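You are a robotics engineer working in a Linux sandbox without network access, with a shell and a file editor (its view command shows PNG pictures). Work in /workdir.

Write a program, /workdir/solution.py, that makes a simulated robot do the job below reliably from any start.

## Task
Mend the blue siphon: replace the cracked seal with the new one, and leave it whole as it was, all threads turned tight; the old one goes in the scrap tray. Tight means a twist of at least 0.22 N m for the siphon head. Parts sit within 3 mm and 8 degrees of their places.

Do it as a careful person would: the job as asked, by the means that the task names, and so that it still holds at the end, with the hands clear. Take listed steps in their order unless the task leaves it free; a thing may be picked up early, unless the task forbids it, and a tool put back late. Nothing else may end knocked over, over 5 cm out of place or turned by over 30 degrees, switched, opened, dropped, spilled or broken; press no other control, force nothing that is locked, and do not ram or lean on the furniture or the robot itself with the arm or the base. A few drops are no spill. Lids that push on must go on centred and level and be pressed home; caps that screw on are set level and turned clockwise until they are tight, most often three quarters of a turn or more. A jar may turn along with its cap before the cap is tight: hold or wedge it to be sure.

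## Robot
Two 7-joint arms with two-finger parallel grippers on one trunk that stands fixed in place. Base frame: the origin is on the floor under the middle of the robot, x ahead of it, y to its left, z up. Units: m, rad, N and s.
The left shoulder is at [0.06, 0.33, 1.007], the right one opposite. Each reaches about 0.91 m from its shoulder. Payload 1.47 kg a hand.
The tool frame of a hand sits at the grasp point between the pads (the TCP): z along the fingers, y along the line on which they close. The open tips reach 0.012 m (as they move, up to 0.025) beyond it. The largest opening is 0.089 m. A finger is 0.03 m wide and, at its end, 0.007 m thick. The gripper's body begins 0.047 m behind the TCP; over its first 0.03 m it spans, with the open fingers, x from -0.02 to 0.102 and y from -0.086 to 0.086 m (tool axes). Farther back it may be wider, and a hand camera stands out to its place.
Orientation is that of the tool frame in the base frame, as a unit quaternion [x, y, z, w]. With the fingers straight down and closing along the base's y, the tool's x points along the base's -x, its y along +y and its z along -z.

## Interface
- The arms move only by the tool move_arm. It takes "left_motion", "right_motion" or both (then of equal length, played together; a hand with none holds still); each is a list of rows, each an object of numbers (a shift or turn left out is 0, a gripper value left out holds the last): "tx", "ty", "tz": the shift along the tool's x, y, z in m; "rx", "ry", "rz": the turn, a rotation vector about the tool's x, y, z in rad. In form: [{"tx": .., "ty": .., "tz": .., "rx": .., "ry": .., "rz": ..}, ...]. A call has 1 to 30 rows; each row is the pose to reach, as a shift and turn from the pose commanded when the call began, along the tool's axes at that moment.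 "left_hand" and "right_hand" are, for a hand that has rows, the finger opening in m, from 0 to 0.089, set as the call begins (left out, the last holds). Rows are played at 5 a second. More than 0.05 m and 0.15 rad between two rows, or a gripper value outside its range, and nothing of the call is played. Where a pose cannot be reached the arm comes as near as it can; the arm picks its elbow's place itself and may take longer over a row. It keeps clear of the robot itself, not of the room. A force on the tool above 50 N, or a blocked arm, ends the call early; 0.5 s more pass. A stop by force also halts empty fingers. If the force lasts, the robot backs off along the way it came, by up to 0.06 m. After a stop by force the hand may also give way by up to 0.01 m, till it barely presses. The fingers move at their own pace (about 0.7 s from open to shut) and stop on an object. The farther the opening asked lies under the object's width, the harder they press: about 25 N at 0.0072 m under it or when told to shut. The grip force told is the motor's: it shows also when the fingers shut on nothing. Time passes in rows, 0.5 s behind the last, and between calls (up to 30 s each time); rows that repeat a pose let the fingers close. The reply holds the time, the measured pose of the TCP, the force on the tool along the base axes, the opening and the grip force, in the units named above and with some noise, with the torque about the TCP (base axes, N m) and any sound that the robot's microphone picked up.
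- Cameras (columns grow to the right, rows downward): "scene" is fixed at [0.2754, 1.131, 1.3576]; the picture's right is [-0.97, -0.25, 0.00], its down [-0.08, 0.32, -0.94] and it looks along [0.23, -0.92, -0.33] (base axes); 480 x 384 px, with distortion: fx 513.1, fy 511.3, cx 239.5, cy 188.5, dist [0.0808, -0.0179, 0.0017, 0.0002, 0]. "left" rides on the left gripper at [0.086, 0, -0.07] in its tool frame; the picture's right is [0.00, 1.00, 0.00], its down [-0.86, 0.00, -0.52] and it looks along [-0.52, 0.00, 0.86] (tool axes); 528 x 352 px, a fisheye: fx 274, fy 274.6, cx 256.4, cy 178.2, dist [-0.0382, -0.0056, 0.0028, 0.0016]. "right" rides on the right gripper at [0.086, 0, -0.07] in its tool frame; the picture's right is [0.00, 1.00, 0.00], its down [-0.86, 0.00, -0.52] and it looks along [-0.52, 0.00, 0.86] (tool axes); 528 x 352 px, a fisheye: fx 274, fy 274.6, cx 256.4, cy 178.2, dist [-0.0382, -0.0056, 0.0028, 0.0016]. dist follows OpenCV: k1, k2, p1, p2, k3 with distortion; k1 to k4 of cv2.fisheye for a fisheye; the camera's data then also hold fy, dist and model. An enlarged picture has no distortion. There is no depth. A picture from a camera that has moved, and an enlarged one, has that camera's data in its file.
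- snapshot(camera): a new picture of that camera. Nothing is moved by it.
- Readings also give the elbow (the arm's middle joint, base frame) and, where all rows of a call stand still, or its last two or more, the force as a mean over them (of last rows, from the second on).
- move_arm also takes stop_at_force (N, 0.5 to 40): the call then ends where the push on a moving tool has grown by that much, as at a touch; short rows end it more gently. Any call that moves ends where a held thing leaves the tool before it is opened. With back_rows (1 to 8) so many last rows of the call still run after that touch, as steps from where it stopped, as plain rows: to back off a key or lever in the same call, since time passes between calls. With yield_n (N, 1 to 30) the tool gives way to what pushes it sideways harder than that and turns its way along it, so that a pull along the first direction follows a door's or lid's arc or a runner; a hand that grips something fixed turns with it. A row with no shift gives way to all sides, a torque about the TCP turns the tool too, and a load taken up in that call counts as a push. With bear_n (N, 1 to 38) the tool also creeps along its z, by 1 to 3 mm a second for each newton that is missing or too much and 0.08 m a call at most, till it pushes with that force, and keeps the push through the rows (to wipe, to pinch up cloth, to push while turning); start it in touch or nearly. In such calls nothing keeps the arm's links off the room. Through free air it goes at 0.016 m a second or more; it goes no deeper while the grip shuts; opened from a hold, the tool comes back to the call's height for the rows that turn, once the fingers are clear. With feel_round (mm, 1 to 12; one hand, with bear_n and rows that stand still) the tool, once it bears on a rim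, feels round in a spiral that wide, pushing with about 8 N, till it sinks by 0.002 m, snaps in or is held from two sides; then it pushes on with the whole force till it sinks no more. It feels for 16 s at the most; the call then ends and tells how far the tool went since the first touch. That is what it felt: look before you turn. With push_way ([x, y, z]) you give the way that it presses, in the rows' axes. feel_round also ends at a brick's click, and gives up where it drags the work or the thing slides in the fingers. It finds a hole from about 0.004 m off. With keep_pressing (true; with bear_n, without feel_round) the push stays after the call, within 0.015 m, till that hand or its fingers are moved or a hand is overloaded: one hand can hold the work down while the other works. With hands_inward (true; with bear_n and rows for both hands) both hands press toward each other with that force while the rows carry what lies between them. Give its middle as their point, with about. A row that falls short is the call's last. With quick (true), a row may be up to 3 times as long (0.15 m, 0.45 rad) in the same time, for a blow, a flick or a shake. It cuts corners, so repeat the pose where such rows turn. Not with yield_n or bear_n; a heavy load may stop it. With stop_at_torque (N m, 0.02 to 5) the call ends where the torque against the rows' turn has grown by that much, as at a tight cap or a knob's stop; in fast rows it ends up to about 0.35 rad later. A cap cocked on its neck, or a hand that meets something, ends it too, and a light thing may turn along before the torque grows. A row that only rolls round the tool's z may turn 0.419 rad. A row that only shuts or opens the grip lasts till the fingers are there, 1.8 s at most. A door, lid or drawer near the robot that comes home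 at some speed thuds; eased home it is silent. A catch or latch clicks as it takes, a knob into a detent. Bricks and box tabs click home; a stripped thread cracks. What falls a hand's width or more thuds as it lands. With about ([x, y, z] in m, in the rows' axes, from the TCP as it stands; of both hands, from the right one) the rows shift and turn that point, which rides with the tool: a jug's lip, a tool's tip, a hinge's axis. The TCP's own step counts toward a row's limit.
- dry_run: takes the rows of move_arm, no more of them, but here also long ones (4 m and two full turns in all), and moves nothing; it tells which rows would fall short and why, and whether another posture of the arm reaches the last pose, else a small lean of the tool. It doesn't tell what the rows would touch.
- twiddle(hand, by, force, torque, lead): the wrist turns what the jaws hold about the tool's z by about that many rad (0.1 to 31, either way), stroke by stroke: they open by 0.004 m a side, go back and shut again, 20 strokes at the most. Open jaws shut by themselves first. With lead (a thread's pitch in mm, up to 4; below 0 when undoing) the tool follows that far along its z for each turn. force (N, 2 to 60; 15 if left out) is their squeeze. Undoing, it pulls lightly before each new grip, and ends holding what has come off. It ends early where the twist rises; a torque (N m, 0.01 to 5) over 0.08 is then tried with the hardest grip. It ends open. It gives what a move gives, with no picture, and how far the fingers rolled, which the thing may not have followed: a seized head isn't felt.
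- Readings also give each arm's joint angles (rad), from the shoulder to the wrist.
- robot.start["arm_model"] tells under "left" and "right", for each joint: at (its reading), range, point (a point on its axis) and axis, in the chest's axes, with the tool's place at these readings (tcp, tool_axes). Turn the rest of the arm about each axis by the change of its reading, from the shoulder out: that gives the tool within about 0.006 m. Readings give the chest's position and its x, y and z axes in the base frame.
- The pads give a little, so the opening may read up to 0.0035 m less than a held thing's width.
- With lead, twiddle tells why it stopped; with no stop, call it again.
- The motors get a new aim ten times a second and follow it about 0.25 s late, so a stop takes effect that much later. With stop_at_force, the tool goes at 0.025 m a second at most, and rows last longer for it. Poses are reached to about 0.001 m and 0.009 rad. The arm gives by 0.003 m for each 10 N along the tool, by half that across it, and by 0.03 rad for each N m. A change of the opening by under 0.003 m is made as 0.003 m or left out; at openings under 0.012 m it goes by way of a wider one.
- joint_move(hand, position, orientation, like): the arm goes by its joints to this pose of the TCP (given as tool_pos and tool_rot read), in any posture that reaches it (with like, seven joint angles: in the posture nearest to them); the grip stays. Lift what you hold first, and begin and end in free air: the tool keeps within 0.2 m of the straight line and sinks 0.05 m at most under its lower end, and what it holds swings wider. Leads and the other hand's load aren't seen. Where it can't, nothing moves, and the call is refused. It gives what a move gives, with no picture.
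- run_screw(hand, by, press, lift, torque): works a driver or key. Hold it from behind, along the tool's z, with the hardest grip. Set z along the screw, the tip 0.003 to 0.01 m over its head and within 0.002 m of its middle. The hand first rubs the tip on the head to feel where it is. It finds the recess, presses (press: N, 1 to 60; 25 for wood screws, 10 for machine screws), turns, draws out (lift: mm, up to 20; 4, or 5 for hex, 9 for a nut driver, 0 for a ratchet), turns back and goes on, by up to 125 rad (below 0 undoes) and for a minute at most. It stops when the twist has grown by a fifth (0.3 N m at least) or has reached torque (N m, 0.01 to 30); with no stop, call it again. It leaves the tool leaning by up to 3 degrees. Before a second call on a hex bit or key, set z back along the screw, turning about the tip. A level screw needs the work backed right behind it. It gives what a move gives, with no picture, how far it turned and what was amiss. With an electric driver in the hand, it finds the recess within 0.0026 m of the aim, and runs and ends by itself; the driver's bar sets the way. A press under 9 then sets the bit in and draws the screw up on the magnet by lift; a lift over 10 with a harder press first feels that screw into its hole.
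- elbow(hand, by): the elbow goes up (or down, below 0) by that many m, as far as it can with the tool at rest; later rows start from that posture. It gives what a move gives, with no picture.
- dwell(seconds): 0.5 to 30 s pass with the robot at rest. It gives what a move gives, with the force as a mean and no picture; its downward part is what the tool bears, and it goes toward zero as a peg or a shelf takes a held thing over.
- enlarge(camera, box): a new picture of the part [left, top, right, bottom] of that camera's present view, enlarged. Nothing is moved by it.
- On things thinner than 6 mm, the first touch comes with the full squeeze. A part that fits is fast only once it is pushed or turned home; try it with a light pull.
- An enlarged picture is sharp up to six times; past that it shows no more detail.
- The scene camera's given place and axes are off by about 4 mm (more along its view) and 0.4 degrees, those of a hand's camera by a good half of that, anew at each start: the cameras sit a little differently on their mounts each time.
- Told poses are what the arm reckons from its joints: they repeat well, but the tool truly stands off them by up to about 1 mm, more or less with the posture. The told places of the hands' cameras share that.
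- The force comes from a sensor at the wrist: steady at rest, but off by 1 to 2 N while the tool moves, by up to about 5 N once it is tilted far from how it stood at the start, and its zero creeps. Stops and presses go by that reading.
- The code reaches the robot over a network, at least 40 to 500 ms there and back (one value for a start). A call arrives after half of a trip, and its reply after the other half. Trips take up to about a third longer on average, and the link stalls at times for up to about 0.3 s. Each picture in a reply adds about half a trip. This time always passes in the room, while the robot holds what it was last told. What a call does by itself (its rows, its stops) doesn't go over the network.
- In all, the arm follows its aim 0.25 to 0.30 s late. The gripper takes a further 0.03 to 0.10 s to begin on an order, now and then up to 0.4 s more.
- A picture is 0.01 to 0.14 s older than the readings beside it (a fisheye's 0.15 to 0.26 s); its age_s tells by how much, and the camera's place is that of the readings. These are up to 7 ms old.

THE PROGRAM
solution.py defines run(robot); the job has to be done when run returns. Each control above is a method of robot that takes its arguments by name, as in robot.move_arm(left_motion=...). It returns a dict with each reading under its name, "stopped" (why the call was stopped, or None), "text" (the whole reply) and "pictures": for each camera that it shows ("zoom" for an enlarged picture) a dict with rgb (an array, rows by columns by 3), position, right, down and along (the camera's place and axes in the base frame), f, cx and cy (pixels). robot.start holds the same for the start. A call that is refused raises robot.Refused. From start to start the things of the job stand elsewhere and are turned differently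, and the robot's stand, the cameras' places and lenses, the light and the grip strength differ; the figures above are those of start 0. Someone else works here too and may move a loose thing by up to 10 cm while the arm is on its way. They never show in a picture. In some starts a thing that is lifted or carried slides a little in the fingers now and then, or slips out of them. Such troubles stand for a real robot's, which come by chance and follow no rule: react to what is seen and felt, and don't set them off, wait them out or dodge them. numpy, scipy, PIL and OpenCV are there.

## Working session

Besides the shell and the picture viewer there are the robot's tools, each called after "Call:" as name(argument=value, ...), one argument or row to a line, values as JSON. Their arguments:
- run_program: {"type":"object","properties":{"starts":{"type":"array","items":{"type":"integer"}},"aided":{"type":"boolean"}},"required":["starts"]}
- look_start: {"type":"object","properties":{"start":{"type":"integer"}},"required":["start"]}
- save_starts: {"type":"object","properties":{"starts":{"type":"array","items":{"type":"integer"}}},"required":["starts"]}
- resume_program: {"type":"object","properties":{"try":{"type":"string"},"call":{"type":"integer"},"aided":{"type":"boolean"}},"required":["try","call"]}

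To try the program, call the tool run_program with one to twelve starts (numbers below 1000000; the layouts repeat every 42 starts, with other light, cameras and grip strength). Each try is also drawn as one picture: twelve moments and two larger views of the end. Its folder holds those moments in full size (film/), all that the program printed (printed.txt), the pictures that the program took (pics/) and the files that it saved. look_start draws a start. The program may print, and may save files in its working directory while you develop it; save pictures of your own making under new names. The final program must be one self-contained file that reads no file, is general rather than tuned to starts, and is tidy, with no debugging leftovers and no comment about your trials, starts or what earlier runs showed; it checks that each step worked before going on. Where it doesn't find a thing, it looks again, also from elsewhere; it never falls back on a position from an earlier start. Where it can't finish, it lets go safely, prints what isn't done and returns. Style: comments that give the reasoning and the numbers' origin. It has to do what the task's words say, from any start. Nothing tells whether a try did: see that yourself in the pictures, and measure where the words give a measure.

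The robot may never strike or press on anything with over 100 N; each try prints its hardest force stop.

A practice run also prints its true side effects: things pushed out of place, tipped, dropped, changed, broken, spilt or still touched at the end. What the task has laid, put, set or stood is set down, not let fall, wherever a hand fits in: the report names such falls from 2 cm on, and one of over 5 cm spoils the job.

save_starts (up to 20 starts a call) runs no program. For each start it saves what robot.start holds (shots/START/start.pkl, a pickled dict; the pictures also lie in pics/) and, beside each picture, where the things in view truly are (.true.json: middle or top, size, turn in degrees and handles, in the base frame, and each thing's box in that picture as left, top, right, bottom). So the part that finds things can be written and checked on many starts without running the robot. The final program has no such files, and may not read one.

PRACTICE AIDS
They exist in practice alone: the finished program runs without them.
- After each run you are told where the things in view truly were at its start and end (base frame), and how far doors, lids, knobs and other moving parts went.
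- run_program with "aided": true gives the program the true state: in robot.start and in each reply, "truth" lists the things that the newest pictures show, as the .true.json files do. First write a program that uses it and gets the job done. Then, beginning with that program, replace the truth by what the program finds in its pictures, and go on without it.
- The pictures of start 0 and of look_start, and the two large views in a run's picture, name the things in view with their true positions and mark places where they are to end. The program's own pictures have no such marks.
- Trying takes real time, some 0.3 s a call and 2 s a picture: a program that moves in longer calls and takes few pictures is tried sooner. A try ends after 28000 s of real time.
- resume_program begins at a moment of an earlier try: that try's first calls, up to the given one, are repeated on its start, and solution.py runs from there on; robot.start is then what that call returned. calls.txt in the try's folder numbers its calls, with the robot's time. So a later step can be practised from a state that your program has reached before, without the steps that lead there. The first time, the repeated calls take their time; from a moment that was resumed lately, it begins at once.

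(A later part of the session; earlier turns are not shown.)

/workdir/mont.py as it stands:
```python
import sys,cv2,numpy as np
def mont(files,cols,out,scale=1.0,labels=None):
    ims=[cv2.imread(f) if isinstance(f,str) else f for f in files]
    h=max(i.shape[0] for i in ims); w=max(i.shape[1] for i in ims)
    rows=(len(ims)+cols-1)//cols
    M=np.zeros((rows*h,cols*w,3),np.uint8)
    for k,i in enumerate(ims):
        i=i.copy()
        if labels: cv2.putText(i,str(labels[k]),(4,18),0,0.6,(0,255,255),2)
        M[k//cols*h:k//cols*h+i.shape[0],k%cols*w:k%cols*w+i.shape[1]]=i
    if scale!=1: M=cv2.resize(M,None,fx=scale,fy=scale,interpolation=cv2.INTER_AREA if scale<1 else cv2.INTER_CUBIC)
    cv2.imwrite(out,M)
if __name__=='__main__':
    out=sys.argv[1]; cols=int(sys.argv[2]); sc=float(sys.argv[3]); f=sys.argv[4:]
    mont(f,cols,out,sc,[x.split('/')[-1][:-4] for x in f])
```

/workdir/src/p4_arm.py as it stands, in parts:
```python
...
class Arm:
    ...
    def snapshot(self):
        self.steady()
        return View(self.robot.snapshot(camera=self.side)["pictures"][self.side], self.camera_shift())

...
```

```bash
cd /workdir; sed -n 155,165p runs/069_start171/calls.txt | cut -c1-300; cut -c1-220 runs/069_start173/log.txt | grep -v '^ ' | awk '$1>=115 && $1<=225' | head -60;  awk '$1>=280 && $1<=300' runs/069_start173/moves.txt | cut -c1-330; ls runs/069_start173/pics/*.png | xargs -n1 basename | tr '\n' ' '; cat src/p3_fine.py
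```

```text
155 309.4 s move_arm
156 310.9 s dwell
157 311.1 s enlarge
158 312.9 s move_arm
159 314.7 s move_arm
160 317.3 s move_arm
161 318.5 s move_arm
162 320.4 s move_arm
163 322.1 s move_arm
164 323.3 s move_arm
165 324.8 s dwell
119 look l valve yaw 160 [513.9  62.4 936.5] y 7.4 lean 18 q [0.41] dguess [-4.9 -0.2  1.6]
122 look l valve yaw 70 [515.5  62.6 935.5] y -0.0 lean 0 q [0.66] dguess [0.5 0.4 0. ]
130 take left valve  -> True
131   ! left stopped in row 7 (left hand): the held thing left the tool; the commanded pose is now the measured one [('heard', 'thud')]
136 look l valve NONE None
139 look l valve NONE None
142 scan left valve    -> [array([575.7,  65.3, 740. ]), array([635.5,  84.1, 744. ]), array([706.4,  56.4, 740. ])]
146 look l valve NONE None
151 look l valve NONE None
155 look l valve NONE None
158 look l valve NONE None
161 look l valve NONE None
164 look l valve NONE None
167 scan left valve    -> [array([575.6,  66.3, 740. ]), array([645.5,  85.3, 740. ])]
172 look l valve NONE None
177 look l valve NONE None
181 look l valve NONE None
184 look l valve NONE None
187 scan left valve    -> [array([707.7,  59.3, 740. ])]
190 look l valve NONE None
193 look l valve NONE None
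197 scan left valve    -> []
200 scan left valve    -> [array([574.5,  65.8, 740. ]), array([638.5,  89.8, 744. ]), array([604.5,  15.9, 740. ])]
204 look l valve yaw 85 [573.9  67.5 750.5] y 92.3 lean 88 q [0.34] dguess [ -0.1 -10.8  10. ]
209 look l valve NONE None
209 recover -> None
209 choose_hand cracked seal tray -> ('left', 70, 0)
213 look l cracked seal yaw 70 [515.4  62.5 920. ] y -0.0 lean 0 q [0.87] dguess [-0.2 -0.1 -0. ]
221 take left cracked seal  -> True
225 look l scrap tray yaw 70 [658.6  34.  754. ] y 65.3 lean 0 q [0.69] dguess [-5.4 -6.   0. ]
281 t617.3 r n15 [0.3116, -0.3996, 1.1487] yaw 55.0 tilt -0.2 F[0.6, -0.3, -0.3] T[0.02, 0.09, 0.01] w0.0441 0.1 q[-0.358, -0.679, 0.049, 2.101, 0.033, 1.717, 1.866] el[-0.073, -0.277, 1.268]  []
282 t619.2 l n4 [0.31, 0.4005, 1.149] yaw -55.0 tilt -0.4 F[0.0, 0.2, -0.3] T[-0.04, -0.01, 0.0] w0.0441 0.0 q[1.635, 0.972, -2.59, 2.056, 0.49, 1.937, 1.199] el[0.0731, 0.1118, 1.209]  []
283 t623.1 l n13 [0.5854, 0.0442, 0.9548] yaw -67.6 tilt -0.2 F[-0.1, 0.2, -0.1] T[-0.04, -0.02, 0.02] w0.0441 0.0 q[1.353, 1.196, -1.679, 1.4, 1.216, 1.728, 1.866] el[0.1703, 0.0768, 1.119]  []
284 t624.4 l n1 [0.586, 0.0456, 0.9241] yaw -67.6 tilt -0.1 F[-0.1, 0.3, -0.2] T[-0.06, -0.03, 0.01] w0.0441 0.1 q[1.372, 1.244, -1.66, 1.456, 1.257, 1.688, 1.845] el[0.166, 0.07, 1.1049]  []
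287 t629.0 l n1 [0.5846, 0.0454, 0.961] yaw -68.0 tilt -0.2 F[0.0, 0.2, -0.3] T[-0.03, 0.0, 0.01] w0.0441 0.1 q[1.347, 1.183, -1.681, 1.391, 1.208, 1.74, 1.861] el[0.171, 0.079, 1.123]  []
288 t632.0 l n9 [0.5796, 0.0712, 0.9616] yaw -129.4 tilt -25.1 F[-0.2, 1.1, 1.3] T[-0.1, -0.05, 0.08] w0.0441 0.0 q[1.068, 0.997, -1.426, 1.318, 1.269, 1.925, 0.724] el[0.2258, 0.136, 1.16]  []
289 t633.6 l n2 [0.5792, 0.0721, 0.9198] yaw -129.3 tilt -24.9 F[-0.4, 1.4, 1.7] T[-0.11, -0.1, 0.1] w0.0441 0.1 q[1.089, 1.033, -1.388, 1.389, 1.276, 1.854, 0.686] el[0.2239, 0.126, 1.1489]  []
292 t639.8 l n26 [0.5811, 0.0734, 0.8674] yaw -129.4 tilt -24.8 F[1.7, 1.9, 1.4] T[-0.12, -0.12, 0.07] w0.0441 0.1 q[1.094, 1.094, -1.337, 1.445, 1.316, 1.777, 0.639] el[0.2269, 0.117, 1.1299] stopped in row 13 (left hand): the force on the tool changed by as much as was asked; the commanded pose now lies on the row's line, as f
293 t642.1 l n6 [0.5783, 0.0721, 0.9209] yaw -128.8 tilt -25.1 F[-0.7, 1.2, 1.5] T[-0.08, -0.15, 0.09] w0.0441 0.3 q[1.1, 1.026, -1.391, 1.407, 1.279, 1.847, 0.686] el[0.222, 0.126, 1.151]  []
294 t643.4 l n1 [0.5786, 0.0725, 0.9503] yaw -128.8 tilt -25.0 F[-0.5, 1.3, 1.4] T[-0.11, -0.11, 0.11] w0.0441 0.0 q[1.08, 0.984, -1.396, 1.354, 1.25, 1.883, 0.721] el[0.2232, 0.135, 1.1609]  []
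295 t646.7 l n11 [0.5816, 0.0869, 0.9518] yaw 146.9 tilt -12.0 F[-0.3, 0.5, 0.4] T[-0.08, -0.06, 0.01] w0.0441 0.0 q[1.168, 1.03, -1.401, 1.218, 0.887, 1.785, -0.609] el[0.2082, 0.115, 1.15]  []
296 t649.8 l n10 [0.584, 0.0987, 0.9513] yaw 70.8 tilt 0.2 F[-0.2, 0.2, -0.1] T[-0.04, -0.03, 0.0] w0.0441 0.1 q[1.342, 0.799, -1.332, 1.573, 0.789, 1.401, -1.967] el[0.159, 0.1291, 1.2019]  []
297 t651.0 l n1 [0.5837, 0.1, 0.9219] yaw 70.9 tilt 0.2 F[0.1, 0.4, 0.1] T[-0.08, 0.01, 0.01] w0.0441 0.0 q[1.344, 0.819, -1.297, 1.625, 0.81, 1.337, -1.981] el[0.1601, 0.1239, 1.197]  []
300 t655.8 l n2 [0.5795, 0.0821, 0.9883] yaw 70.6 tilt 0.1 F[0.0, 0.5, -0.2] T[-0.07, 0.01, 0.0] w0.0441 0.1 q[1.347, 0.773, -1.353, 1.482, 0.756, 1.484, -1.913] el[0.1569, 0.1341, 1.2089]  []
000_left.png 000_right.png 000_scene.png 009_zoom.png 015_zoom.png 020_zoom.png 024_zoom.png 030_zoom.png 038_zoom.png 053_zoom.png 070_zoom.png 085_zoom.png 100_zoom.png 115_zoom.png 147_zoom.png 152_zoom.png 156_zoom.png 159_zoom.png 171_zoom.png 175_zoom.png 178_zoom.png 182_zoom.png 188_zoom.png 192_zoom.png 196_zoom.png 199_zoom.png 202_zoom.png 206_zoom.png 211_zoom.png 217_zoom.png 221_zoom.png 224_zoom.png 227_zoom.png 231_zoom.png 234_zoom.png 238_zoom.png 242_zoom.png 246_zoom.png 251_zoom.png 256_zoom.png 259_zoom.png 268_zoom.png 272_zoom.png 282_zoom.png 285_zoom.png 292_zoom.png 296_zoom.png 301_zoom.png 304_zoom.png 307_zoom.png 316_zoom.png 327_zoom.png 334_zoom.png 339_zoom.png 347_zoom.png 350_zoom.png 354_zoom.png 359_zoom.png 364_zoom.png 367_zoom.png 370_zoom.png 374_zoom.png 378_zoom.png 383_zoom.png 388_zoom.png 394_zoom.png 397_zoom.png 400_zoom.png 403_zoom.png 406_zoom.png 409_zoom.png 412_zoom.png 416_zoom.png 419_zoom.png 422_zoom.png 425_zoom.png 428_zoom.png 431_zoom.png 434_zoom.png 438_zoom.png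 442_zoom.png 445_zoom.png 448_zoom.png 451_zoom.png 454_zoom.png 460_zoom.png 465_zoom.png # ---------------------------------------------------------------------------------------------------------
# Measuring things from close by: a model's outline is laid onto the edges in the picture.
# ---------------------------------------------------------------------------------------------------------
# A tone is the least of some weighted sums of log red, log green, log blue and 1. Logarithms make it the same
# in sun and shade; the weights make the step from the surroundings to the thing about 1 or more.
TONES = {"red": [(2, -2, 0, 0)], "yellow": [(0, 2, -2, 0), (-3, 3, 0, 2.4)], "grey": [(3, 0, -3, 0)],
         "dark": [(0, 0, -2, 0), (-2, 0, 0, 1), (3, 0, -3, 2.25)], "bright": [(2, 0, 0, 0)]}
# Steel on the blue table makes such a step too. So an edge counts only where the tone inside it reaches this
# much: half of what the part's own paint has at its palest.
PALEST = {"red": 0.5, "yellow": 0.6, "dark": 1.0, "grey": -np.inf, "bright": -np.inf}

# The ways a fit may move its model: each row is a shift and a turn, in the base frame.
SLIDE, RISE, SPIN = np.eye(6)[:2], np.eye(6)[2:3], np.eye(6)[5:]


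class Patch:
    """The tones that a view shows around a point, laid on the level plane through that point."""

    def __init__(self, view, tones, centre, half, cell):
        self.eye, self.level, self.cell = view.position, centre[2], cell
        grid = square(centre, half, cell).transpose(1, 0, 2)
        self.corner = grid[0, 0]
        blur = max(0.5 * cell * view.picture["f"] / np.linalg.norm(centre - self.eye), 0.8)
        # 4 % of full brightness is added so that the grain in dark places doesn't count.
        logs = cv2.GaussianBlur(np.log(view.rgb.astype(np.float32) / 255 + 0.04), (0, 0), blur)
        logs = np.where(view.sees(at(grid, self.level))[..., None], view.sample(at(grid, self.level), logs), np.nan)
        self.images = {tone: np.min([logs @ np.float32(form[:3]) + form[3] for form in TONES[tone]], axis=0)
                       for tone in tones}

    def flat(self, points):
        rays = points - self.eye
        return (self.eye[:2] + rays[..., :2] / rays[..., 2:] * (self.level - self.eye[2]) - self.corner) / self.cell

    def outline(self, pieces, lie, spacing):
        """Points on the pieces' common outline, their outward directions in the patch, and their weights.

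        Lower edges weigh less: seen at a glancing angle, the wall above them mirrors what lies around it.
        """
        solids = [lie.place(piece) for piece in pieces]
        flats = [self.flat(solid).astype(np.float32) for solid in solids]
        hulls = [cv2.convexHull(flat, returnPoints=False)[:, 0] for flat in flats]
        found = []
        for solid, flat, hull in zip(solids, flats, hulls):
            ring = np.r_[hull, hull[0]]
            sides = np.diff(flat[ring], axis=0)
            marks = np.r_[0, np.cumsum(np.linalg.norm(sides, axis=1))]
            along = np.arange(spacing / 2 / self.cell, marks[-1], spacing / self.cell)
            side = sides[np.searchsorted(marks, along) - 1]
            normals = side[:, ::-1] * [1, -1] / np.linalg.norm(side, axis=1, keepdims=True)
            points = np.stack([np.interp(along, marks, values) for values in solid[ring].T], axis=1)
            weights = np.where(points[:, 2] > solid[:, 2].mean() - 0.005, 1.0, 0.25)
            free = [all(cv2.pointPolygonTest(f[h], tuple(pixel), False) < 0 for f, h in zip(flats, hulls))
                    for pixel in self.flat(points) + normals * 0.0005 / self.cell]
            found.append((points[free], normals[free], weights[free]))
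        return map(np.concatenate, zip(*found))


def extent(shape, lie):
    """The middle of a shape as it lies, and its radius about that."""
    points = lie.place(np.concatenate([piece for pieces in shape.values() for piece in pieces]))
    centre = (points.min(axis=0) + points.max(axis=0)) / 2
    return centre, np.linalg.norm(points - centre, axis=1).max()


def match(view, shape, lies, reach, count=1):
    """Shift each lie over level ground, by up to reach, to where most of its outline is on edges.

    Returns pairs of that share and the lie, the best first; for each lie, count such places.
    """
    cell, band = 0.001, 2           # the tone is compared 2 mm inside and outside the outline
    centre, size = extent(shape, lies[0])
    patch = Patch(view, shape, centre, reach + 3 * size + 0.04, cell)
    n = round(reach / cell)
    shifts = square((0, 0), n * cell, cell).transpose(1, 0, 2)
    results = []
    for lie in lies:
        score, total = np.zeros(shifts.shape[:2], np.float32), 0.0
        for tone, pieces in shape.items():
            points, normals, weights = patch.outline(pieces, lie, 0.002)
            pairs = patch.flat(points)[:, None] + np.array([[-band], [band]]) * normals[:, None]
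            for pair, weight in zip(np.rint(pairs).astype(int), weights):
                inner, outer = (patch.images[tone][v - n:v + n + 1, u - n:u + n + 1] for u, v in pair)
                score += weight * np.fmin(np.fmax(inner - outer, 0), 1) * (inner > PALEST[tone])
            total += weights.sum()
        score = cv2.GaussianBlur(score / total, (0, 0), 1.0)
        # What lies above the patch's plane is nearer to the camera, so it moves by less.
        scale = (patch.eye[2] - points[:, 2].mean()) / (patch.eye[2] - patch.level)
        for _ in range(count):
            shift, best = peak(score, shifts)
            results.append((best, lie.shifted(at(shift * scale, 0.0))))
            score[np.linalg.norm(shifts - shift, axis=-1) < 2 * size] = 0
    return sorted(results, key=lambda result: -result[0])


def settle(view, shape, lie, *freedoms):
    """Draw the outline onto the nearest edges.

    Returns the share of the outline that ends within 0.4 mm of an edge, and the lie.
    """
    cell, freedoms = 0.0002, np.concatenate(freedoms)
    centre, size = extent(shape, lie)
    patch = Patch(view, shape, centre, 1.3 * size + 0.012, cell)
    for reach in (0.003, 0.002, 0.001, 0.001):
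        pivot = extent(shape, lie)[0]
        offsets = np.arange(-round(reach / cell) - 1, round(reach / cell) + 2)
        found = []
        for tone, pieces in shape.items():
            points, normals, weights = patch.outline(pieces, lie, 0.0006)
            pixels = patch.flat(points)
            probes = (pixels[:, None] + offsets[:, None] * normals[:, None]).astype(np.float32)
            profile = cv2.remap(patch.images[tone], probes[..., 0], probes[..., 1], cv2.INTER_LINEAR,
                                borderMode=cv2.BORDER_REPLICATE)
            fall = np.fmax(profile[:, :-2] - profile[:, 2:], 0) * (profile > PALEST[tone]).any(axis=1)[:, None]
            fall *= np.abs(np.arange(fall.shape[1]) - fall.argmax(axis=1)[:, None]) <= 2
            steps = fall.sum(axis=1) / 2
            misses = cell * (fall @ offsets[1:-1]) / (2 * steps + 1e-9)
            speeds = freedoms[:, None, :3] + np.cross(freedoms[:, None, 3:], points - pivot)
            slopes = ((patch.flat(points + 1e-5 * speeds) - pixels) * normals).sum(axis=-1).T * cell / 1e-5
            found.append((slopes, misses, np.minimum(steps, 1), weights))
        slopes, misses, steps, weights = map(np.concatenate, zip(*found))
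        amounts = np.zeros(len(freedoms))
        for spread in np.geomspace(reach, 0.0002, 8):        # edges of other things count less and less
            trust = np.sqrt(weights * steps / (1 + ((misses - slopes @ amounts) / spread)**2))
            amounts = np.linalg.lstsq(slopes * trust[:, None], misses * trust, rcond=1e-4)[0]
        shift, turn = np.split(amounts @ freedoms, 2)
        if np.linalg.norm(shift) > 0.015 or np.linalg.norm(turn) > 0.6:      # there is no such thing here
            return 0.0, lie
        turn = Rotation.from_rotvec(turn).as_matrix()
        lie = Lie(pivot + turn @ (lie.foot - pivot) + shift, turn @ lie.axes)
    return np.average((np.abs(misses - slopes @ amounts) < 0.0004) & (steps > 0.25), weights=weights), lie


def right_end_up(view, lie, stem, step):
    """The lie of a seal or the valve, turned over if the picture shows its other end.

    The outline is the same from both. But where the stem, of this radius, points to the camera, the shading
    changes by more than this step nearly all round its edge.
    """
    sight = view.position - lie.foot
    facing = sight @ lie.axes[:, 2] / np.linalg.norm(sight)
    if abs(facing) < 0.7:           # from the side, the stem stands out of the outline
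        return lie
    over = Lie(lie.place(0.0243 * UP), lie.axes * [-1, 1, -1])         # with its wide part in the same place
    face_on, stem_on = (lie, over) if facing > 0 else (over, lie)
    radii = stem + np.arange(-0.0015, 0.0016, 0.00025)
    shade = view.sample(stem_on.place(at(radii[:, None, None] * heading(np.arange(0, 360, 5) * DEG).T, 0.0)),
                        cv2.GaussianBlur(np.log(view.rgb.mean(axis=-1) / 255 + 0.04), (0, 0), 1.0))
    steps = np.abs(shade[4:] - shade[:-4]).max(axis=0)
    return stem_on if np.percentile(steps, 25) > step else face_on


def tipped_fits(view, part, xy, floor, reach):
    """Pairs of share and lie, for the ways in which the part can rest other than upright."""
    for rest in part.rests:
        lies = all_round(part, xy, floor, *rest)
        shape, shifts = shape_of(part, lies[0]), [SLIDE]
        fits = match(view, shape, lies, reach)[:4]
        if shape is FALLEN_HEAD:        # it may have stayed on top of the bars of a grate, which are 0.024 high
            fits += match(view, shape, all_round(part, xy, floor + 0.024, *rest), reach)[:4]
            shifts.append(RISE)
        for lie in [lie for score, lie in fits if score > 0.4]:
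            # A round part looks the same however it is turned about its own axis.
            turns = np.c_[np.zeros((3, 3)), lie.axes.T][:3 if part is HEAD else 2]
            share, lie = settle(view, shape, lie, turns, *shifts)
            if fallen(part, lie):       # from the side, the head's model is a millimetre off
                share = match(view, FALLEN_HEAD, [lie], 0.002)[0][0] - 0.1
            if not lie.upright:
                yield share - 0.1, lie      # it has more ways to fit by chance


def recognise(view, thing, guess, reach):
    """How the thing lies, if it is within reach of the guess, else None. Its height comes from its size."""
    xy, floor, face = middle(thing, guess), floor_of(thing, guess), thing.face or thing.shape
    freedoms = [SLIDE] + [SPIN] * (len(thing.yaws) > 1)
    # No picture tells the turn of a round part, so it keeps that of the guess.
    lies = [resting(thing, xy, floor, yaw_of(guess.axes) + yaw * DEG) for yaw in thing.yaws]
    score, rough = match(view, face, lies, reach)[0]
    share, lie = settle(view, face, rough, *freedoms)
    if thing.rests:         # with its height free, an outline may also swell onto the edge of what lies under it
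        free_share, free = settle(view, face, rough, *freedoms, RISE)
        if free_share > share - 0.05 and abs(free.foot[2] - floor) < 0.015:
            share, lie = free_share, free
    fits = [(share if score > 0.4 else 0.0, lie)]
    # Nine tenths of a round part's outline lie on edges, but only seven tenths of the head's, which is partly
    # grey on grey. With a quarter less, the thing may have tipped.
    if fits[0][0] < (0.55 if thing is HEAD else 0.68):
        fits += tipped_fits(view, thing, xy, floor, reach)
    share, lie = max(fits, key=lambda fit: fit[0])
    if share < (0.35 if thing in (HEAD, TRAY) else 0.5):
        return None
    inside = (lie.place(thing.corners()) + middle(thing, lie)) / 2
    if thing is OLD_SEAL and view.share("red", inside[None]).mean() > 0.15:
        return None             # on a light ground, the new seal passes for dark too
    if thing is NEW_SEAL:
        lie = right_end_up(view, lie, 0.0105, 0.055)        # its two ends give up to 0.03 and from 0.09
    if thing is VALVE and lie.upright:
        lie = right_end_up(view, lie, 0.006, 0.2)           # up to 0.06 and about 0.5
    if thing is not HEAD and not lie.upright:       # a round part: let its x axis lie the way it leans
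        axis = lie.axes[:, 2]
        lie = resting(thing, middle(thing, lie), floor, bearing(axis), np.arccos(np.clip(axis[2], -1, 1)))
    return lie


def levelled(view, thing, lie, floor):
    """The lie, moved along the line of sight until it rests on a floor of this height."""
    ray = lie.place(thing.top * UP) - view.position
    return lie.shifted(ray * (floor - floor_of(thing, lie)) / ray[2])
```

```bash
cd /workdir; grep -n enlarge runs/069_start173/calls.txt | awk '{print $1}' | cut -d: -f2 | tr '\n' ' '; echo; P=runs/069_start173/pics; python3 mont.py my/m173.png 4 0.6 $P/175_zoom.png $P/178_zoom.png $P/182_zoom.png $P/188_zoom.png $P/202_zoom.png $P/206_zoom.png $P/211_zoom.png $P/238_zoom.png $P/242_zoom.png $P/246_zoom.png $P/327_zoom.png $P/347_zoom.png; python3 -c "
from PIL import Image; print(Image.open('my/m173.png').size)"
```

```text
6 10 14 17 22 28 39 51 63 75 87 114 119 122 125 136 139 142 146 151 155 158 161 164 167 172 177 181 184 187 190 193 197 200 204 209 213 216 225 228 238 241 247 251 255 258 261 270 280 286 291 299 302 305 310 315 318 321 324 328 333 338 343 346 349 352 355 358 361 364 367 370 373 376 379 382 385 389 392 395 398 401 406 411 
(1267, 950)
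```

View /workdir/my/m173.png

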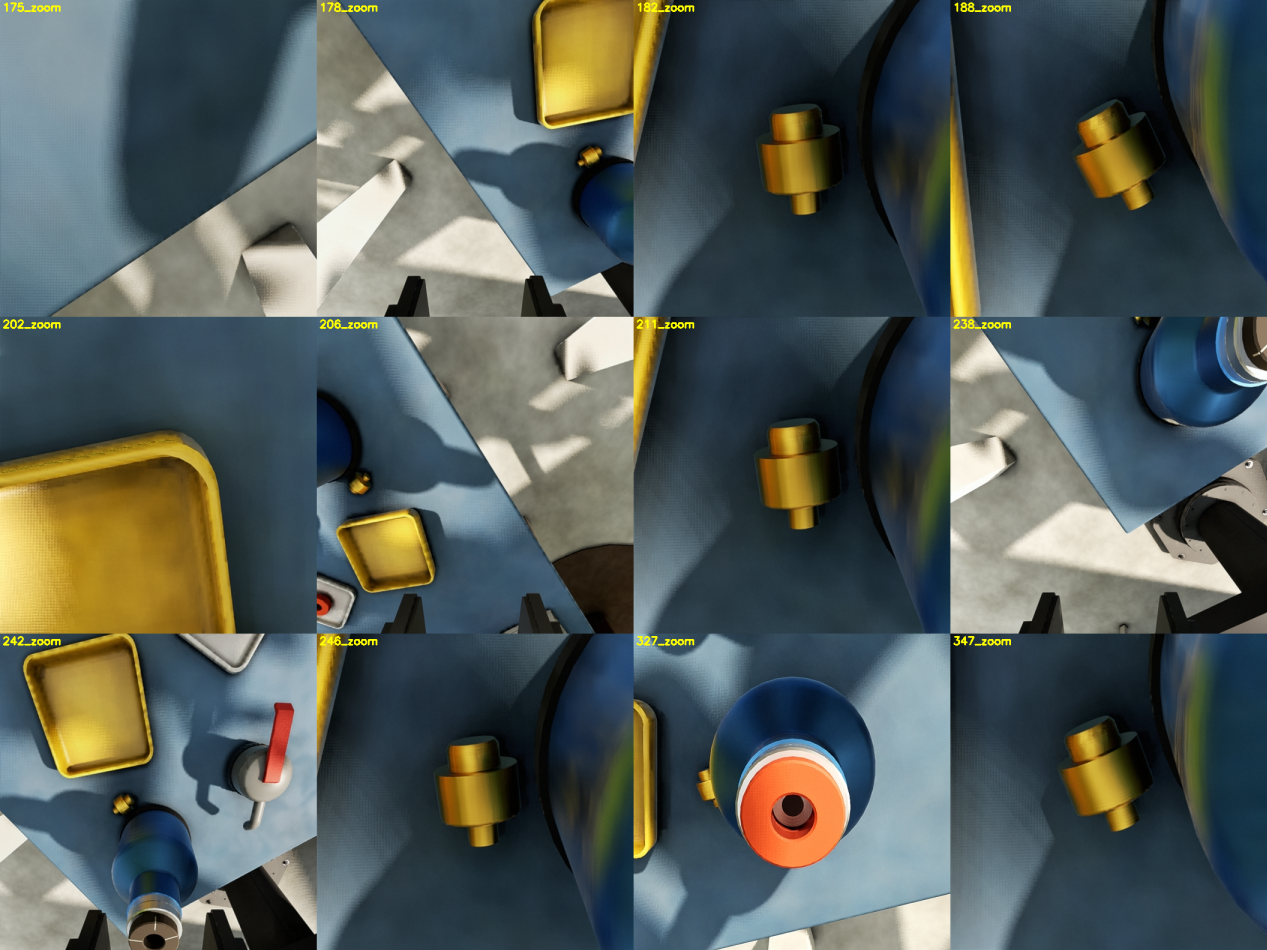

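```bash
cd /workdir; cat h12.py; cat h20.py | head -60; cat src/p2_view.py; cat mkresume.py
```

```text
from h5 import *
def one(l):
    v=view_of(l); g=Lie(np.array(l['guess']),np.array(l['gaxes']))
    T={t.name:t for t in (HEAD,VALVE,NEW_SEAL,OLD_SEAL)}[l['kind']]
    lie=recognise(v,T,g,.035 if T is HEAD else .025)
    if lie is None: return None
    lie=levelled(v,T,lie,floor_of(T,g))
    return np.arccos(np.clip(lie.axes[2,2],-1,1))/DEG, apart(lie.place({HEAD:.035,VALVE:.0125}.get(T,.009)*UP),l['truth']['centre'])*1000
if __name__=='__main__':
    L=[l for l in all_looks(sys.argv[1]) if l['kind'] in sys.argv[2].split(',') and l['truth']]
    with Pool() as P: R=P.map(one,L)
    ok=0
    for l,r in zip(L,R):
        d=apart(l['guess'],l['truth']['centre'])
        if r and abs(r[0]-l['truth']['tilt'])<8 and r[1]<5 or (r is None and d>.06): ok+=1
        else: print(l['png'][5:],l['call'],l['kind'],'d %.0f'%(d*1000),l['truth']['tilt'],r)
    print(ok,len(L))
import os; os.environ['OMP_NUM_THREADS']='1'
from h5 import *
cv2.setNumThreads(1)
def one(l):
    v=view_of(l); g=Lie(np.array(l['guess']),np.array(l['gaxes'])); t0=time.time()
    t=recognise(v,HEAD,g,.035)
    if t is None: return None,round(time.time()-t0)
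    fl=floor_of(HEAD,t); t=levelled(v,HEAD,t,max(fl-.004,TABLE) if fallen(HEAD,t) else floor_of(HEAD,g))
    return round(np.degrees(np.arccos(min(1,t.axes[2,2])))),np.round((t.place(.035*UP)-l['truth']['centre'])*1000),round(fl*1000),round(time.time()-t0)
if __name__=='__main__':
    L=[]
    for l in all_looks('runs/06[1-6]*'):
        if l['kind']!='head': continue
        run=l['png'][5:].split('/')[0]
        if run=='066_start142' and l['call']>257: l['truth']=dict(centre=[.553,-.091,.769],tilt=95)
        if run=='064_start132' and l['call']>330: l['truth']=dict(centre=[.65,-.36,.79],tilt=150)
        if l['truth'] and l['truth']['tilt']>40: L.append(l)
    d=lambda l: apart(middle(HEAD,Lie(np.array(l['guess']),np.array(l['gaxes']))),l['truth']['centre'])
    L=[l for i,l in enumerate(L) if d(l)<.11 or i%4==0]
    L.sort(key=lambda l:d(l)>.04)
    with Pool() as P:
        for l,r in zip(L,P.imap(one,L)): print(l['png'][5:].replace('/pics/',' ')[:-9],'d %.0f'%(d(l)*1000),l['truth']['tilt'],'|',*r,flush=True)
# ---------------------------------------------------------------------------------------------------------
# Pictures
# ---------------------------------------------------------------------------------------------------------
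# Hue range (degrees) and saturation range of each paint. Sun and shade change a paint's brightness tenfold
# but these only a little, so brightness is left out.
PAINTS = {
    "red": (-20, 21, 0.60, 1.0),
    "yellow": (33, 57, 0.60, 1.0),
    "flask": (198, 234, 0.66, 1.0),
    "table": (183, 226, 0.20, 0.66),
}


def paint_mask(rgb, paint):
    hue, saturation, value = cv2.split(cv2.cvtColor(rgb.astype(np.float32) / 255, cv2.COLOR_RGB2HSV))
    low, high, pale, deep = PAINTS[paint]
    # Below 4 % of full brightness the grain decides the hue.
    return ((hue - low) % 360 <= high - low) & (saturation >= pale) & (saturation <= deep) & (value > 0.04)


class View:
    """A picture with its camera. shift corrects the camera's told place."""

    def __init__(self, picture, shift=(0.0, 0.0, 0.0)):
        self.picture = picture
        self.rgb = np.asarray(picture["rgb"])
        self.position = np.array(picture["position"], float) + shift
        u, _, vt = np.linalg.svd(np.array([picture["right"], picture["down"], picture["along"]], float).T)
        self.axes = u @ vt

    def project(self, points):
        """Pixels of points; those behind the camera come out far outside the picture."""
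        x, y, z = np.moveaxis((np.asarray(points, float) - self.position) @ self.axes, -1, 0)
        model, k = self.picture.get("model"), self.picture.get("dist")
        if model == "fisheye":
            r = np.hypot(x, y) + 1e-12
            t = np.arctan2(r, z)
            scale = t * (1 + k[0] * t**2 + k[1] * t**4 + k[2] * t**6 + k[3] * t**8) / r
            u, v, valid = x * scale, y * scale, t < 1.0          # the lens goes black beyond 1 rad
        else:
            valid = z > 0.5 * np.hypot(x, y)
            u, v = x / np.where(valid, z, 1), y / np.where(valid, z, 1)
            if model == "radial":
                r2 = u * u + v * v
                gain = 1 + k[0] * r2 + k[1] * r2**2 + k[4] * r2**3
                u, v = (u * gain + 2 * k[2] * u * v + k[3] * (r2 + 2 * u * u),
                        v * gain + k[2] * (r2 + 2 * v * v) + 2 * k[3] * u * v)
        f = self.picture["f"]
        pixels = np.stack([f * u + self.picture["cx"], self.picture.get("fy", f) * v + self.picture["cy"]], -1)
        return np.where(valid[..., None], pixels, -1e3)

    def sees(self, points):
        pixels = self.project(points)
        return ((pixels >= 0) & (pixels <= np.array(self.rgb.shape[1::-1]) - 1)).all(-1)

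    def sample(self, points, image=None):
        """Values of the picture, or of an image made from it, at a 2-d array of points; 0 where unseen."""
        image = self.rgb if image is None else image
        pixels = self.project(points).astype(np.float32)
        return cv2.remap(image.astype(np.float32), pixels[..., 0], pixels[..., 1], cv2.INTER_LINEAR)

    def share(self, paint, points):
        return self.sample(points, paint_mask(self.rgb, paint))


def square(centre, half, cell):
    """Ground coordinates of a square of cells: x grows along the first index, y along the second."""
    steps = np.arange(-half, half + cell / 2, cell)
    return np.stack(np.meshgrid(centre[0] + steps, centre[1] + steps, indexing="ij"), -1)


def ring_mean(image, inner, outer, cell):
    """For each cell, the image's mean between two distances from it."""
    distance = np.linalg.norm(square((0, 0), np.ceil(outer / cell) * cell, cell), axis=-1)
    kernel = ((distance >= inner) & (distance <= outer)).astype(np.float32)
    return cv2.filter2D(image.astype(np.float32), -1, kernel / kernel.sum(), borderType=cv2.BORDER_CONSTANT)


def peak(score, cells):
    index = np.unravel_index(np.argmax(score), score.shape)
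    return cells[index], float(score[index])


# ---------------------------------------------------------------------------------------------------------
# Finding things from afar. Each view is laid onto level planes; a thing lies where the views agree.
# ---------------------------------------------------------------------------------------------------------
CELL = 0.004
FIELD = square((0.58, 0.0), 0.42, CELL)         # all of the table that the arms can reach


def spot_flask(views):
    """The flask's axis: deep blue fills its body in every view, and ends at its sides."""
    score = np.zeros(FIELD.shape[:2])
    for view in views:
        blue = paint_mask(view.rgb, "flask")
        away = FIELD - view.position[:2]
        across = away[..., ::-1] * [-1, 1] / (np.linalg.norm(away, axis=-1, keepdims=True) + 1e-9)
        weights = {-0.055: -0.5, -0.03: 1, 0.0: 1, 0.03: 1, 0.055: -0.5}
        heights = (0.03, 0.05, 0.07, 0.09)
        seen = sum(weight * view.sample(at(FIELD + offset * across, TABLE + z), blue)
                   for offset, weight in weights.items() for z in heights) / (3 * len(heights))
        # The root favours a place that all views support over one that a single view fills.
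        score += np.sqrt(np.clip(seen, 0, 1))
    place, best = peak(cv2.GaussianBlur(score, (0, 0), 1.5), FIELD)
    return place if best > 1.15 else None


def bare_table(views, flask):
    """Cells that show the table's paint in a view that isn't looking at them through the flask."""
    votes = np.zeros(FIELD.shape[:2])
    for view in views:
        hidden = np.zeros(votes.shape, bool)
        for z in np.arange(0.0, 0.14, 0.02):
            crossing = FIELD + (view.position[:2] - FIELD) * z / (view.position[2] - TABLE)
            hidden |= np.linalg.norm(crossing - flask, axis=-1) < FLASK_RADIUS + 0.008
        votes += (view.share("table", at(FIELD, TABLE)) > 0.5) & ~hidden
    bare = cv2.morphologyEx((votes > 0).astype(np.uint8), cv2.MORPH_OPEN, np.ones((3, 3), np.uint8))
    labels = cv2.connectedComponents(bare, connectivity=4)[1]
    around = labels[(np.linalg.norm(FIELD - flask, axis=-1) < 0.15) & (bare > 0)]
    return labels == np.bincount(around).argmax() if around.size else bare > 0


def inland(bare):
    """For each cell, how far it lies inside the table's edge."""
    table = cv2.fillConvexPoly(np.zeros(bare.shape, np.uint8), cv2.convexHull(cv2.findNonZero(np.uint8(bare))), 1)
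    return cv2.distanceTransform(table, cv2.DIST_L2, 5) * CELL


def spot_board(bare):
    """The x of the instruction board's foot: behind it, only narrow strips of the table show."""
    widths = bare.sum(axis=1)
    rows = np.flatnonzero(widths > 0.4 * widths.max())
    return FIELD[rows[-1], 0, 0] - 0.02          # the board may stand askew by that much


def spot_tray(views, bare):
    """The middle of the yellow tray, which is 0.1 wide and 0.028 high."""
    yellow = [view.share("yellow", at(FIELD, TABLE + 0.014)) for view in views]
    agreed = np.minimum(sum(yellow), 2) / 2
    score = ring_mean(agreed, 0, 0.05, CELL) - ring_mean(agreed, 0.07, 0.085, CELL)
    place, best = peak(score * (ring_mean(bare, 0.07, 0.1, CELL) > 0.2), FIELD)
    return place if best > 0.4 else None


def spot_new_seal(views, bare):
    """A red ring at table level, seen twice. The board's red drawings have no table around them."""
    scores = []
    for view in views:
        red = view.share("red", at(FIELD, TABLE + 0.016))
        scores.append(np.clip(ring_mean(red, 0, 0.017, CELL) - 2 * ring_mean(red, 0.028, 0.04, CELL), 0, 1))
    second = np.sort(scores, axis=0)[-2]
    place, best = peak(second * (ring_mean(bare, 0.05, 0.1, CELL) > 0.2), FIELD)
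    return place if best > 0.3 else None


def dish_yaw(views, dish):
    """The turn of the square dish, to about a degree: four times the slope's bearing is the same on all sides."""
    ground = square(dish, 0.07, 0.001)
    distance = np.linalg.norm(ground - dish, axis=-1)
    rim = (distance > 0.034) & (distance < 0.058)
    total = 0
    for view in views:
        dx, dy = np.gradient(cv2.GaussianBlur(view.share("table", at(ground, TABLE + 0.008)), (0, 0), 2))
        total += np.sum(((dx**2 + dy**2) * np.exp(4j * np.arctan2(dy, dx)))[rim])
    return np.angle(total) / 4


# usage: mkresume.py RUN CALL [steps] [python snippet run before the steps]
import sys,base64,subprocess
run,call=sys.argv[1:3]; n=int(sys.argv[3]) if len(sys.argv)>3 else 24; pre=sys.argv[4] if len(sys.argv)>4 else 'pass'
subprocess.run('sh build.sh hooks.py',shell=True,check=True)
b=base64.b64encode(open(f'runs/{run}/state_{call}.pkl','rb').read()).decode()
open('solution.py','a').write(f'''
import base64
def run(robot):
    j = restore(robot, pickle.loads(base64.b64decode("{b}")))
    try:
        {pre}
        for _ in range({n}):
            try: j.step()
            except Dropped: j.recover()
            if j.tight: break
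    except Exception as e:
        print("FAILED", repr(e)); j.robot.say(traceback.format_exc())
    print(j.undone_steps(), j.robot.n)
''')
```

```bash
cd /workdir; cat h5.py | head -40; cp solution.py my/sol_hooks.py; mkdir -p off; cp solution.py off/solution.py
cat > solution.py <<'EOF'
import numpy as np
def show(tag, r):
    T={t['name']:t for t in r.get('truth',[])}
    print(tag, r['time'], r['left_tool_pos'], r['left_contact_force'], r['left_grip_width'], r['left_gripper_force'], r['stopped'], r.get('heard'))
    for n in ('siphon flask','cracked seal'):
        if n in T: print('   ',n,T[n]['centre'],T[n]['yaw'],T[n].get('tilt'))
def run(robot):
    show('start', robot.start)
    show('close', robot.move_arm(left_motion=[dict(tx=0.0)]*4, left_hand=0.0285))
    show('lift', robot.move_arm(left_motion=[dict(tz=-0.0024*i) for i in range(1,6)]))
    show('snap', robot.snapshot(camera='scene'))
    show('snap', robot.snapshot(camera='left'))
EOF
```

```text
from h1 import *
import glob,os
from multiprocessing import Pool
def tube(radius,*ends):
    (x0,z0),(x1,z1)=ends; lean=np.arctan2(x1-x0,z1-z0)
    return Rotation.from_euler('y',lean).apply(turned((radius,0),(radius,np.hypot(x1-x0,z1-z0))))+np.array([x0,0,z0])/1000
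FULL={"red":HEAD.shape["red"],"grey":HEAD.shape["grey"]+[turned((26,0),(26,20)),np.r_[tube(5,(20,52),(45,52)),tube(5,(48,49.5),(48.5,48.5))],tube(5,(48,49.5),(54.5,33.5))]}
def all_looks(pattern):
    out=[]
    for d in sorted(glob.glob(pattern)):
        if not os.path.exists(d+'/looks.json'): continue
        zs=sorted(glob.glob(d+'/pics/*_zoom.png'), key=lambda p:int(os.path.basename(p).split('_')[0]))
        cams=[np.array(json.load(open(z[:-4]+'.json'))['position']) for z in zs]; i=0
        for l in json.load(open(d+'/looks.json')):
            j=next((j for j in range(i,len(zs)) if np.allclose(cams[j],l['cam'],atol=2e-4)),None)
            if j is None: continue
            l['png']=zs[j]; i=j+1; out.append(l)
    return out
def view_of(l):
    v=load(l['png'])
    if l['b'] is not None: v.position=v.position+np.array(l['axes'])@l['b']
    return v
def one(l):
    v=view_of(l); g=Lie(np.array(l['guess']),np.array(l['gaxes'])); res=[]
    for shape in (HEAD.shape,FULL):
        lies=[resting(HEAD,middle(HEAD,g),floor_of(HEAD,g),yaw_of(g.axes)+y*DEG) for y in HEAD.yaws]
        sc,r=match(v,shape,lies,.035)[0]
        s0,_=settle(v,shape,r,SLIDE,SPIN)
        s,lie=settle(v,shape,r,SLIDE,SPIN,RISE); dz=lie.foot[2]-g.foot[2]
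        lie=levelled(v,HEAD,lie,floor_of(HEAD,g))
        res.append([sc,s0,s,dz*1000,*((lie.foot[:2]-l['truth']['centre'][:2])*1000),wrap(yaw_of(lie.axes)-l['truth']['yaw']*DEG)/DEG])
    return res
if __name__=='__main__':
    L=[l for l in all_looks('runs/060*') if l['kind']=='head' and l['truth'] and l['b'] is not None and apart(l['guess'],l['truth']['centre'])<.02]
    with Pool() as P: R=np.array(P.map(one,L))
    np.set_printoptions(precision=2)
    onf=np.array([l['guess'][2]>.8 for l in L])
    for m in (onf,~onf):
        print(m.sum())
        for k in (0,1): print(' min',R[m,k].min(0),'mean',R[m,k].mean(0),'sd',R[m,k].std(0))
```

Call:
resume_program(
  try="069_start171",
  call=159,
  aided=true,
)

```text
start 171: the program crashed; ended at 319 s after 3 calls; force stops 0; side effects: none; picture: runs/070_start171/film.png
truly, at the start (base frame, m): siphon flask middle [0.525, -0.004, 0.829], turned -96.0 degrees; new seal middle [0.655, -0.091, 0.753], turned -58.0 degrees; siphon head middle [0.525, -0.004, 0.938], turned -96.0 degrees; scrap top [0.69, 0.105, 0.744], turned -90.0 degrees; grate bar middle [0.484, -0.33, 0.757], turned 0.0 degrees
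truly, at the end (base frame, m): siphon flask middle [0.696, 0.005, 0.782], turned -107.0 degrees; new seal middle [0.655, -0.094, 0.753], turned -57.0 degrees; brass valve middle [0.662, -0.218, 0.75], turned 46.0 degrees; siphon head middle [0.532, -0.159, 0.775], turned -50.0 degrees; cracked seal middle [0.731, -0.329, 0.777], turned -91.0 degrees; scrap top [0.697, 0.118, 0.744], turned -96.0 degrees; spares dish middle [0.655, -0.094, 0.746], turned -57.0 degrees; scrap tray middle [0.697, 0.118, 0.754], turned -96.0 degrees; grate bar middle [0.52, -0.33, 0.757], turned 0.0 degrees; grate bar middle [0.556, -0.33, 0.757], turned 0.0 degrees; grate bar middle [0.484, -0.33, 0.757], turned 0.0 degrees; grate bar middle [0.592, -0.33, 0.757], turned 0.0 degrees; grate bar middle [0.628, -0.33, 0.757], turned 0.0 degrees; bar rest middle [0.61, -0.33, 0.746], turned -90.0 degrees; grate bar middle [0.664, -0.33, 0.757], turned 0.0 degrees; grate bar middle [0.7, -0.33, 0.757], turned 0.0 degrees
start 314.7 [0.5257, -0.005, 0.9433] [-1.1, 0.4, 0.6] 0.0524 0.2 None None
    siphon flask [0.525, -0.004, 0.829] -96.0 0
close 317.3 [0.5258, -0.0047, 0.9438] [-1.3, -0.9, 3.2] 0.0308 4.8 None None
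    siphon flask [0.525, -0.004, 0.829] -96.0 0
lift 318.4 [0.5259, -0.0042, 0.9449] [-1.0, 0.4, 0.2] 0.0284 0.0 stopped in row 1 (left hand): the held thing left the tool; the commanded pose is now the measured one thud
    siphon flask [0.68, -0.025, 0.79] -118.0 97
Traceback (most recent call last):
  File "solution.py", line 11, in run
    show('snap', robot.snapshot(camera='scene'))
    ~~~~^^^^^^^^^^^^^^^^^^^^^^^^^^^^^^^^^^^^^^^^
  File "solution.py", line 4, in show
    print(tag, r['time'], r['left_tool_pos'], r['left_contact_force'], r['left_grip_width'], r['left_gripper_force'], r['stopped'], r.get('heard'))
               ~^^^^^^^^
KeyError: 'time'
```

```bash
cd /workdir; cat > my/head171.py <<'EOF'
import numpy as np
def show(tag, r):
    T={t['name']:t for t in r.get('truth',[])}
    print(tag, *[r.get(k) for k in ('time','left_tool_pos','left_contact_force','left_grip_width','left_gripper_force','heard')], (r.get('stopped') or '')[:60], *[(T[n]['centre'],T[n]['yaw'],T[n].get('tilt')) for n in ('siphon flask','cracked seal') if n in T])
EOF
cp my/head171.py solution.py; cat >> solution.py <<'EOF'
def run(robot):
    show('start', robot.start)
    show('close', robot.move_arm(left_motion=[dict(tx=0.0)]*4, left_hand=0.0285))
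    for i in range(3): show('dwell', robot.dwell(seconds=0.5))
    for i in range(8): show('lift', robot.move_arm(left_motion=[dict(tz=-0.0005)]))
    show('lift', robot.move_arm(left_motion=[dict(tz=-0.0024*i) for i in range(1,6)]))
EOF
```

```text
(no output)
```

Call:
resume_program(
  try="069_start171",
  call=159,
  aided=true,
)

```text
start 171: the program ran to its end; ended at 330 s after 13 calls; force stops 0; side effects: none; picture: runs/071_start171/film.png
truly, at the start (base frame, m): siphon flask middle [0.525, -0.004, 0.829], turned -96.0 degrees; new seal middle [0.655, -0.091, 0.753], turned -58.0 degrees; siphon head middle [0.525, -0.004, 0.938], turned -96.0 degrees; scrap top [0.69, 0.105, 0.744], turned -90.0 degrees; grate bar middle [0.484, -0.33, 0.757], turned 0.0 degrees
truly, at the end (base frame, m): siphon flask middle [0.693, -0.002, 0.782], turned -109.0 degrees; new seal middle [0.655, -0.094, 0.753], turned -57.0 degrees; brass valve middle [0.662, -0.218, 0.75], turned 46.0 degrees; siphon head middle [0.532, -0.159, 0.775], turned -50.0 degrees; cracked seal middle [0.731, -0.329, 0.777], turned -91.0 degrees; scrap top [0.697, 0.118, 0.744], turned -96.0 degrees; spares dish middle [0.655, -0.094, 0.746], turned -57.0 degrees; scrap tray middle [0.697, 0.118, 0.754], turned -96.0 degrees; grate bar middle [0.52, -0.33, 0.757], turned 0.0 degrees; grate bar middle [0.556, -0.33, 0.757], turned 0.0 degrees; grate bar middle [0.484, -0.33, 0.757], turned 0.0 degrees; grate bar middle [0.592, -0.33, 0.757], turned 0.0 degrees; grate bar middle [0.628, -0.33, 0.757], turned 0.0 degrees; bar rest middle [0.61, -0.33, 0.746], turned -90.0 degrees; grate bar middle [0.664, -0.33, 0.757], turned 0.0 degrees; siphon leaflet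 middle [0.927, -0.053, 0.873], turned -91.0 degrees
start 314.7 [0.5257, -0.005, 0.9433] [-1.1, 0.4, 0.6] 0.0524 0.2 None  ([0.525, -0.004, 0.829], -96.0, 0) ([0.525, -0.004, 0.92], -96.0, 0)
close 317.3 [0.5258, -0.0047, 0.9438] [-1.3, -0.9, 3.2] 0.0308 4.8 None  ([0.525, -0.004, 0.829], -96.0, 0) ([0.525, -0.004, 0.92], -96.0, 0)
dwell 318.8 [0.5254, -0.0038, 0.9429] [-1.0, 0.3, 0.3] 0.0284 0.0 thud  ([0.695, 0.004, 0.782], -108.0, 92) ([0.731, -0.329, 0.777], -91.0, 180)
dwell 319.9 [0.5254, -0.0038, 0.9428] [-1.0, 0.3, 0.4] 0.0284 0.1 None  ([0.693, -0.002, 0.782], -109.0, 92) ([0.731, -0.329, 0.777], -91.0, 180)
dwell 321.1 [0.5254, -0.0038, 0.9428] [-0.9, 0.5, 0.3] 0.0284 0.0 None  ([0.693, -0.002, 0.782], -109.0, 92) ([0.731, -0.329, 0.777], -91.0, 180)
lift 321.8 [0.5254, -0.0038, 0.9428] [-1.0, 0.4, 0.2] 0.0284 0.1 None stopped in row 1 (left hand): the held thing left the tool;  ([0.693, -0.002, 0.782], -109.0, 92) ([0.731, -0.329, 0.777], -91.0, 180)
lift 322.7 [0.5254, -0.0038, 0.9428] [-0.9, 0.4, 0.3] 0.0284 0.1 None  ([0.693, -0.002, 0.782], -109.0, 92) ([0.731, -0.329, 0.777], -91.0, 180)
lift 323.7 [0.5253, -0.0038, 0.9439] [-1.0, 0.4, 0.2] 0.0284 0.0 None  ([0.693, -0.002, 0.782], -109.0, 92) ([0.731, -0.329, 0.777], -91.0, 180)
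lift 324.6 [0.5253, -0.0038, 0.9438] [-1.1, 0.4, 0.2] 0.0284 0.1 None  ([0.693, -0.002, 0.782], -109.0, 92) ([0.731, -0.329, 0.777], -91.0, 180)
lift 325.6 [0.5254, -0.0037, 0.9451] [-1.1, 0.4, 0.2] 0.0284 0.1 None  ([0.693, -0.002, 0.782], -109.0, 92) ([0.731, -0.329, 0.777], -91.0, 180)
lift 326.5 [0.5254, -0.0037, 0.945] [-0.9, 0.3, 0.4] 0.0284 0.0 None  ([0.693, -0.002, 0.782], -109.0, 92) ([0.731, -0.329, 0.777], -91.0, 180)
lift 327.4 [0.5253, -0.0038, 0.9459] [-0.9, 0.4, 0.1] 0.0284 0.0 None  ([0.693, -0.002, 0.782], -109.0, 92) ([0.731, -0.329, 0.777], -91.0, 180)
lift 328.3 [0.5253, -0.0038, 0.9458] [-1.0, 0.4, 0.1] 0.0284 0.0 None  ([0.693, -0.002, 0.782], -109.0, 92) ([0.731, -0.329, 0.777], -91.0, 180)
lift 330.0 [0.5252, -0.0037, 0.9586] [-1.0, 0.5, 0.1] 0.0284 0.1 None  ([0.693, -0.002, 0.782], -109.0, 92) ([0.731, -0.329, 0.777], -91.0, 180)
```

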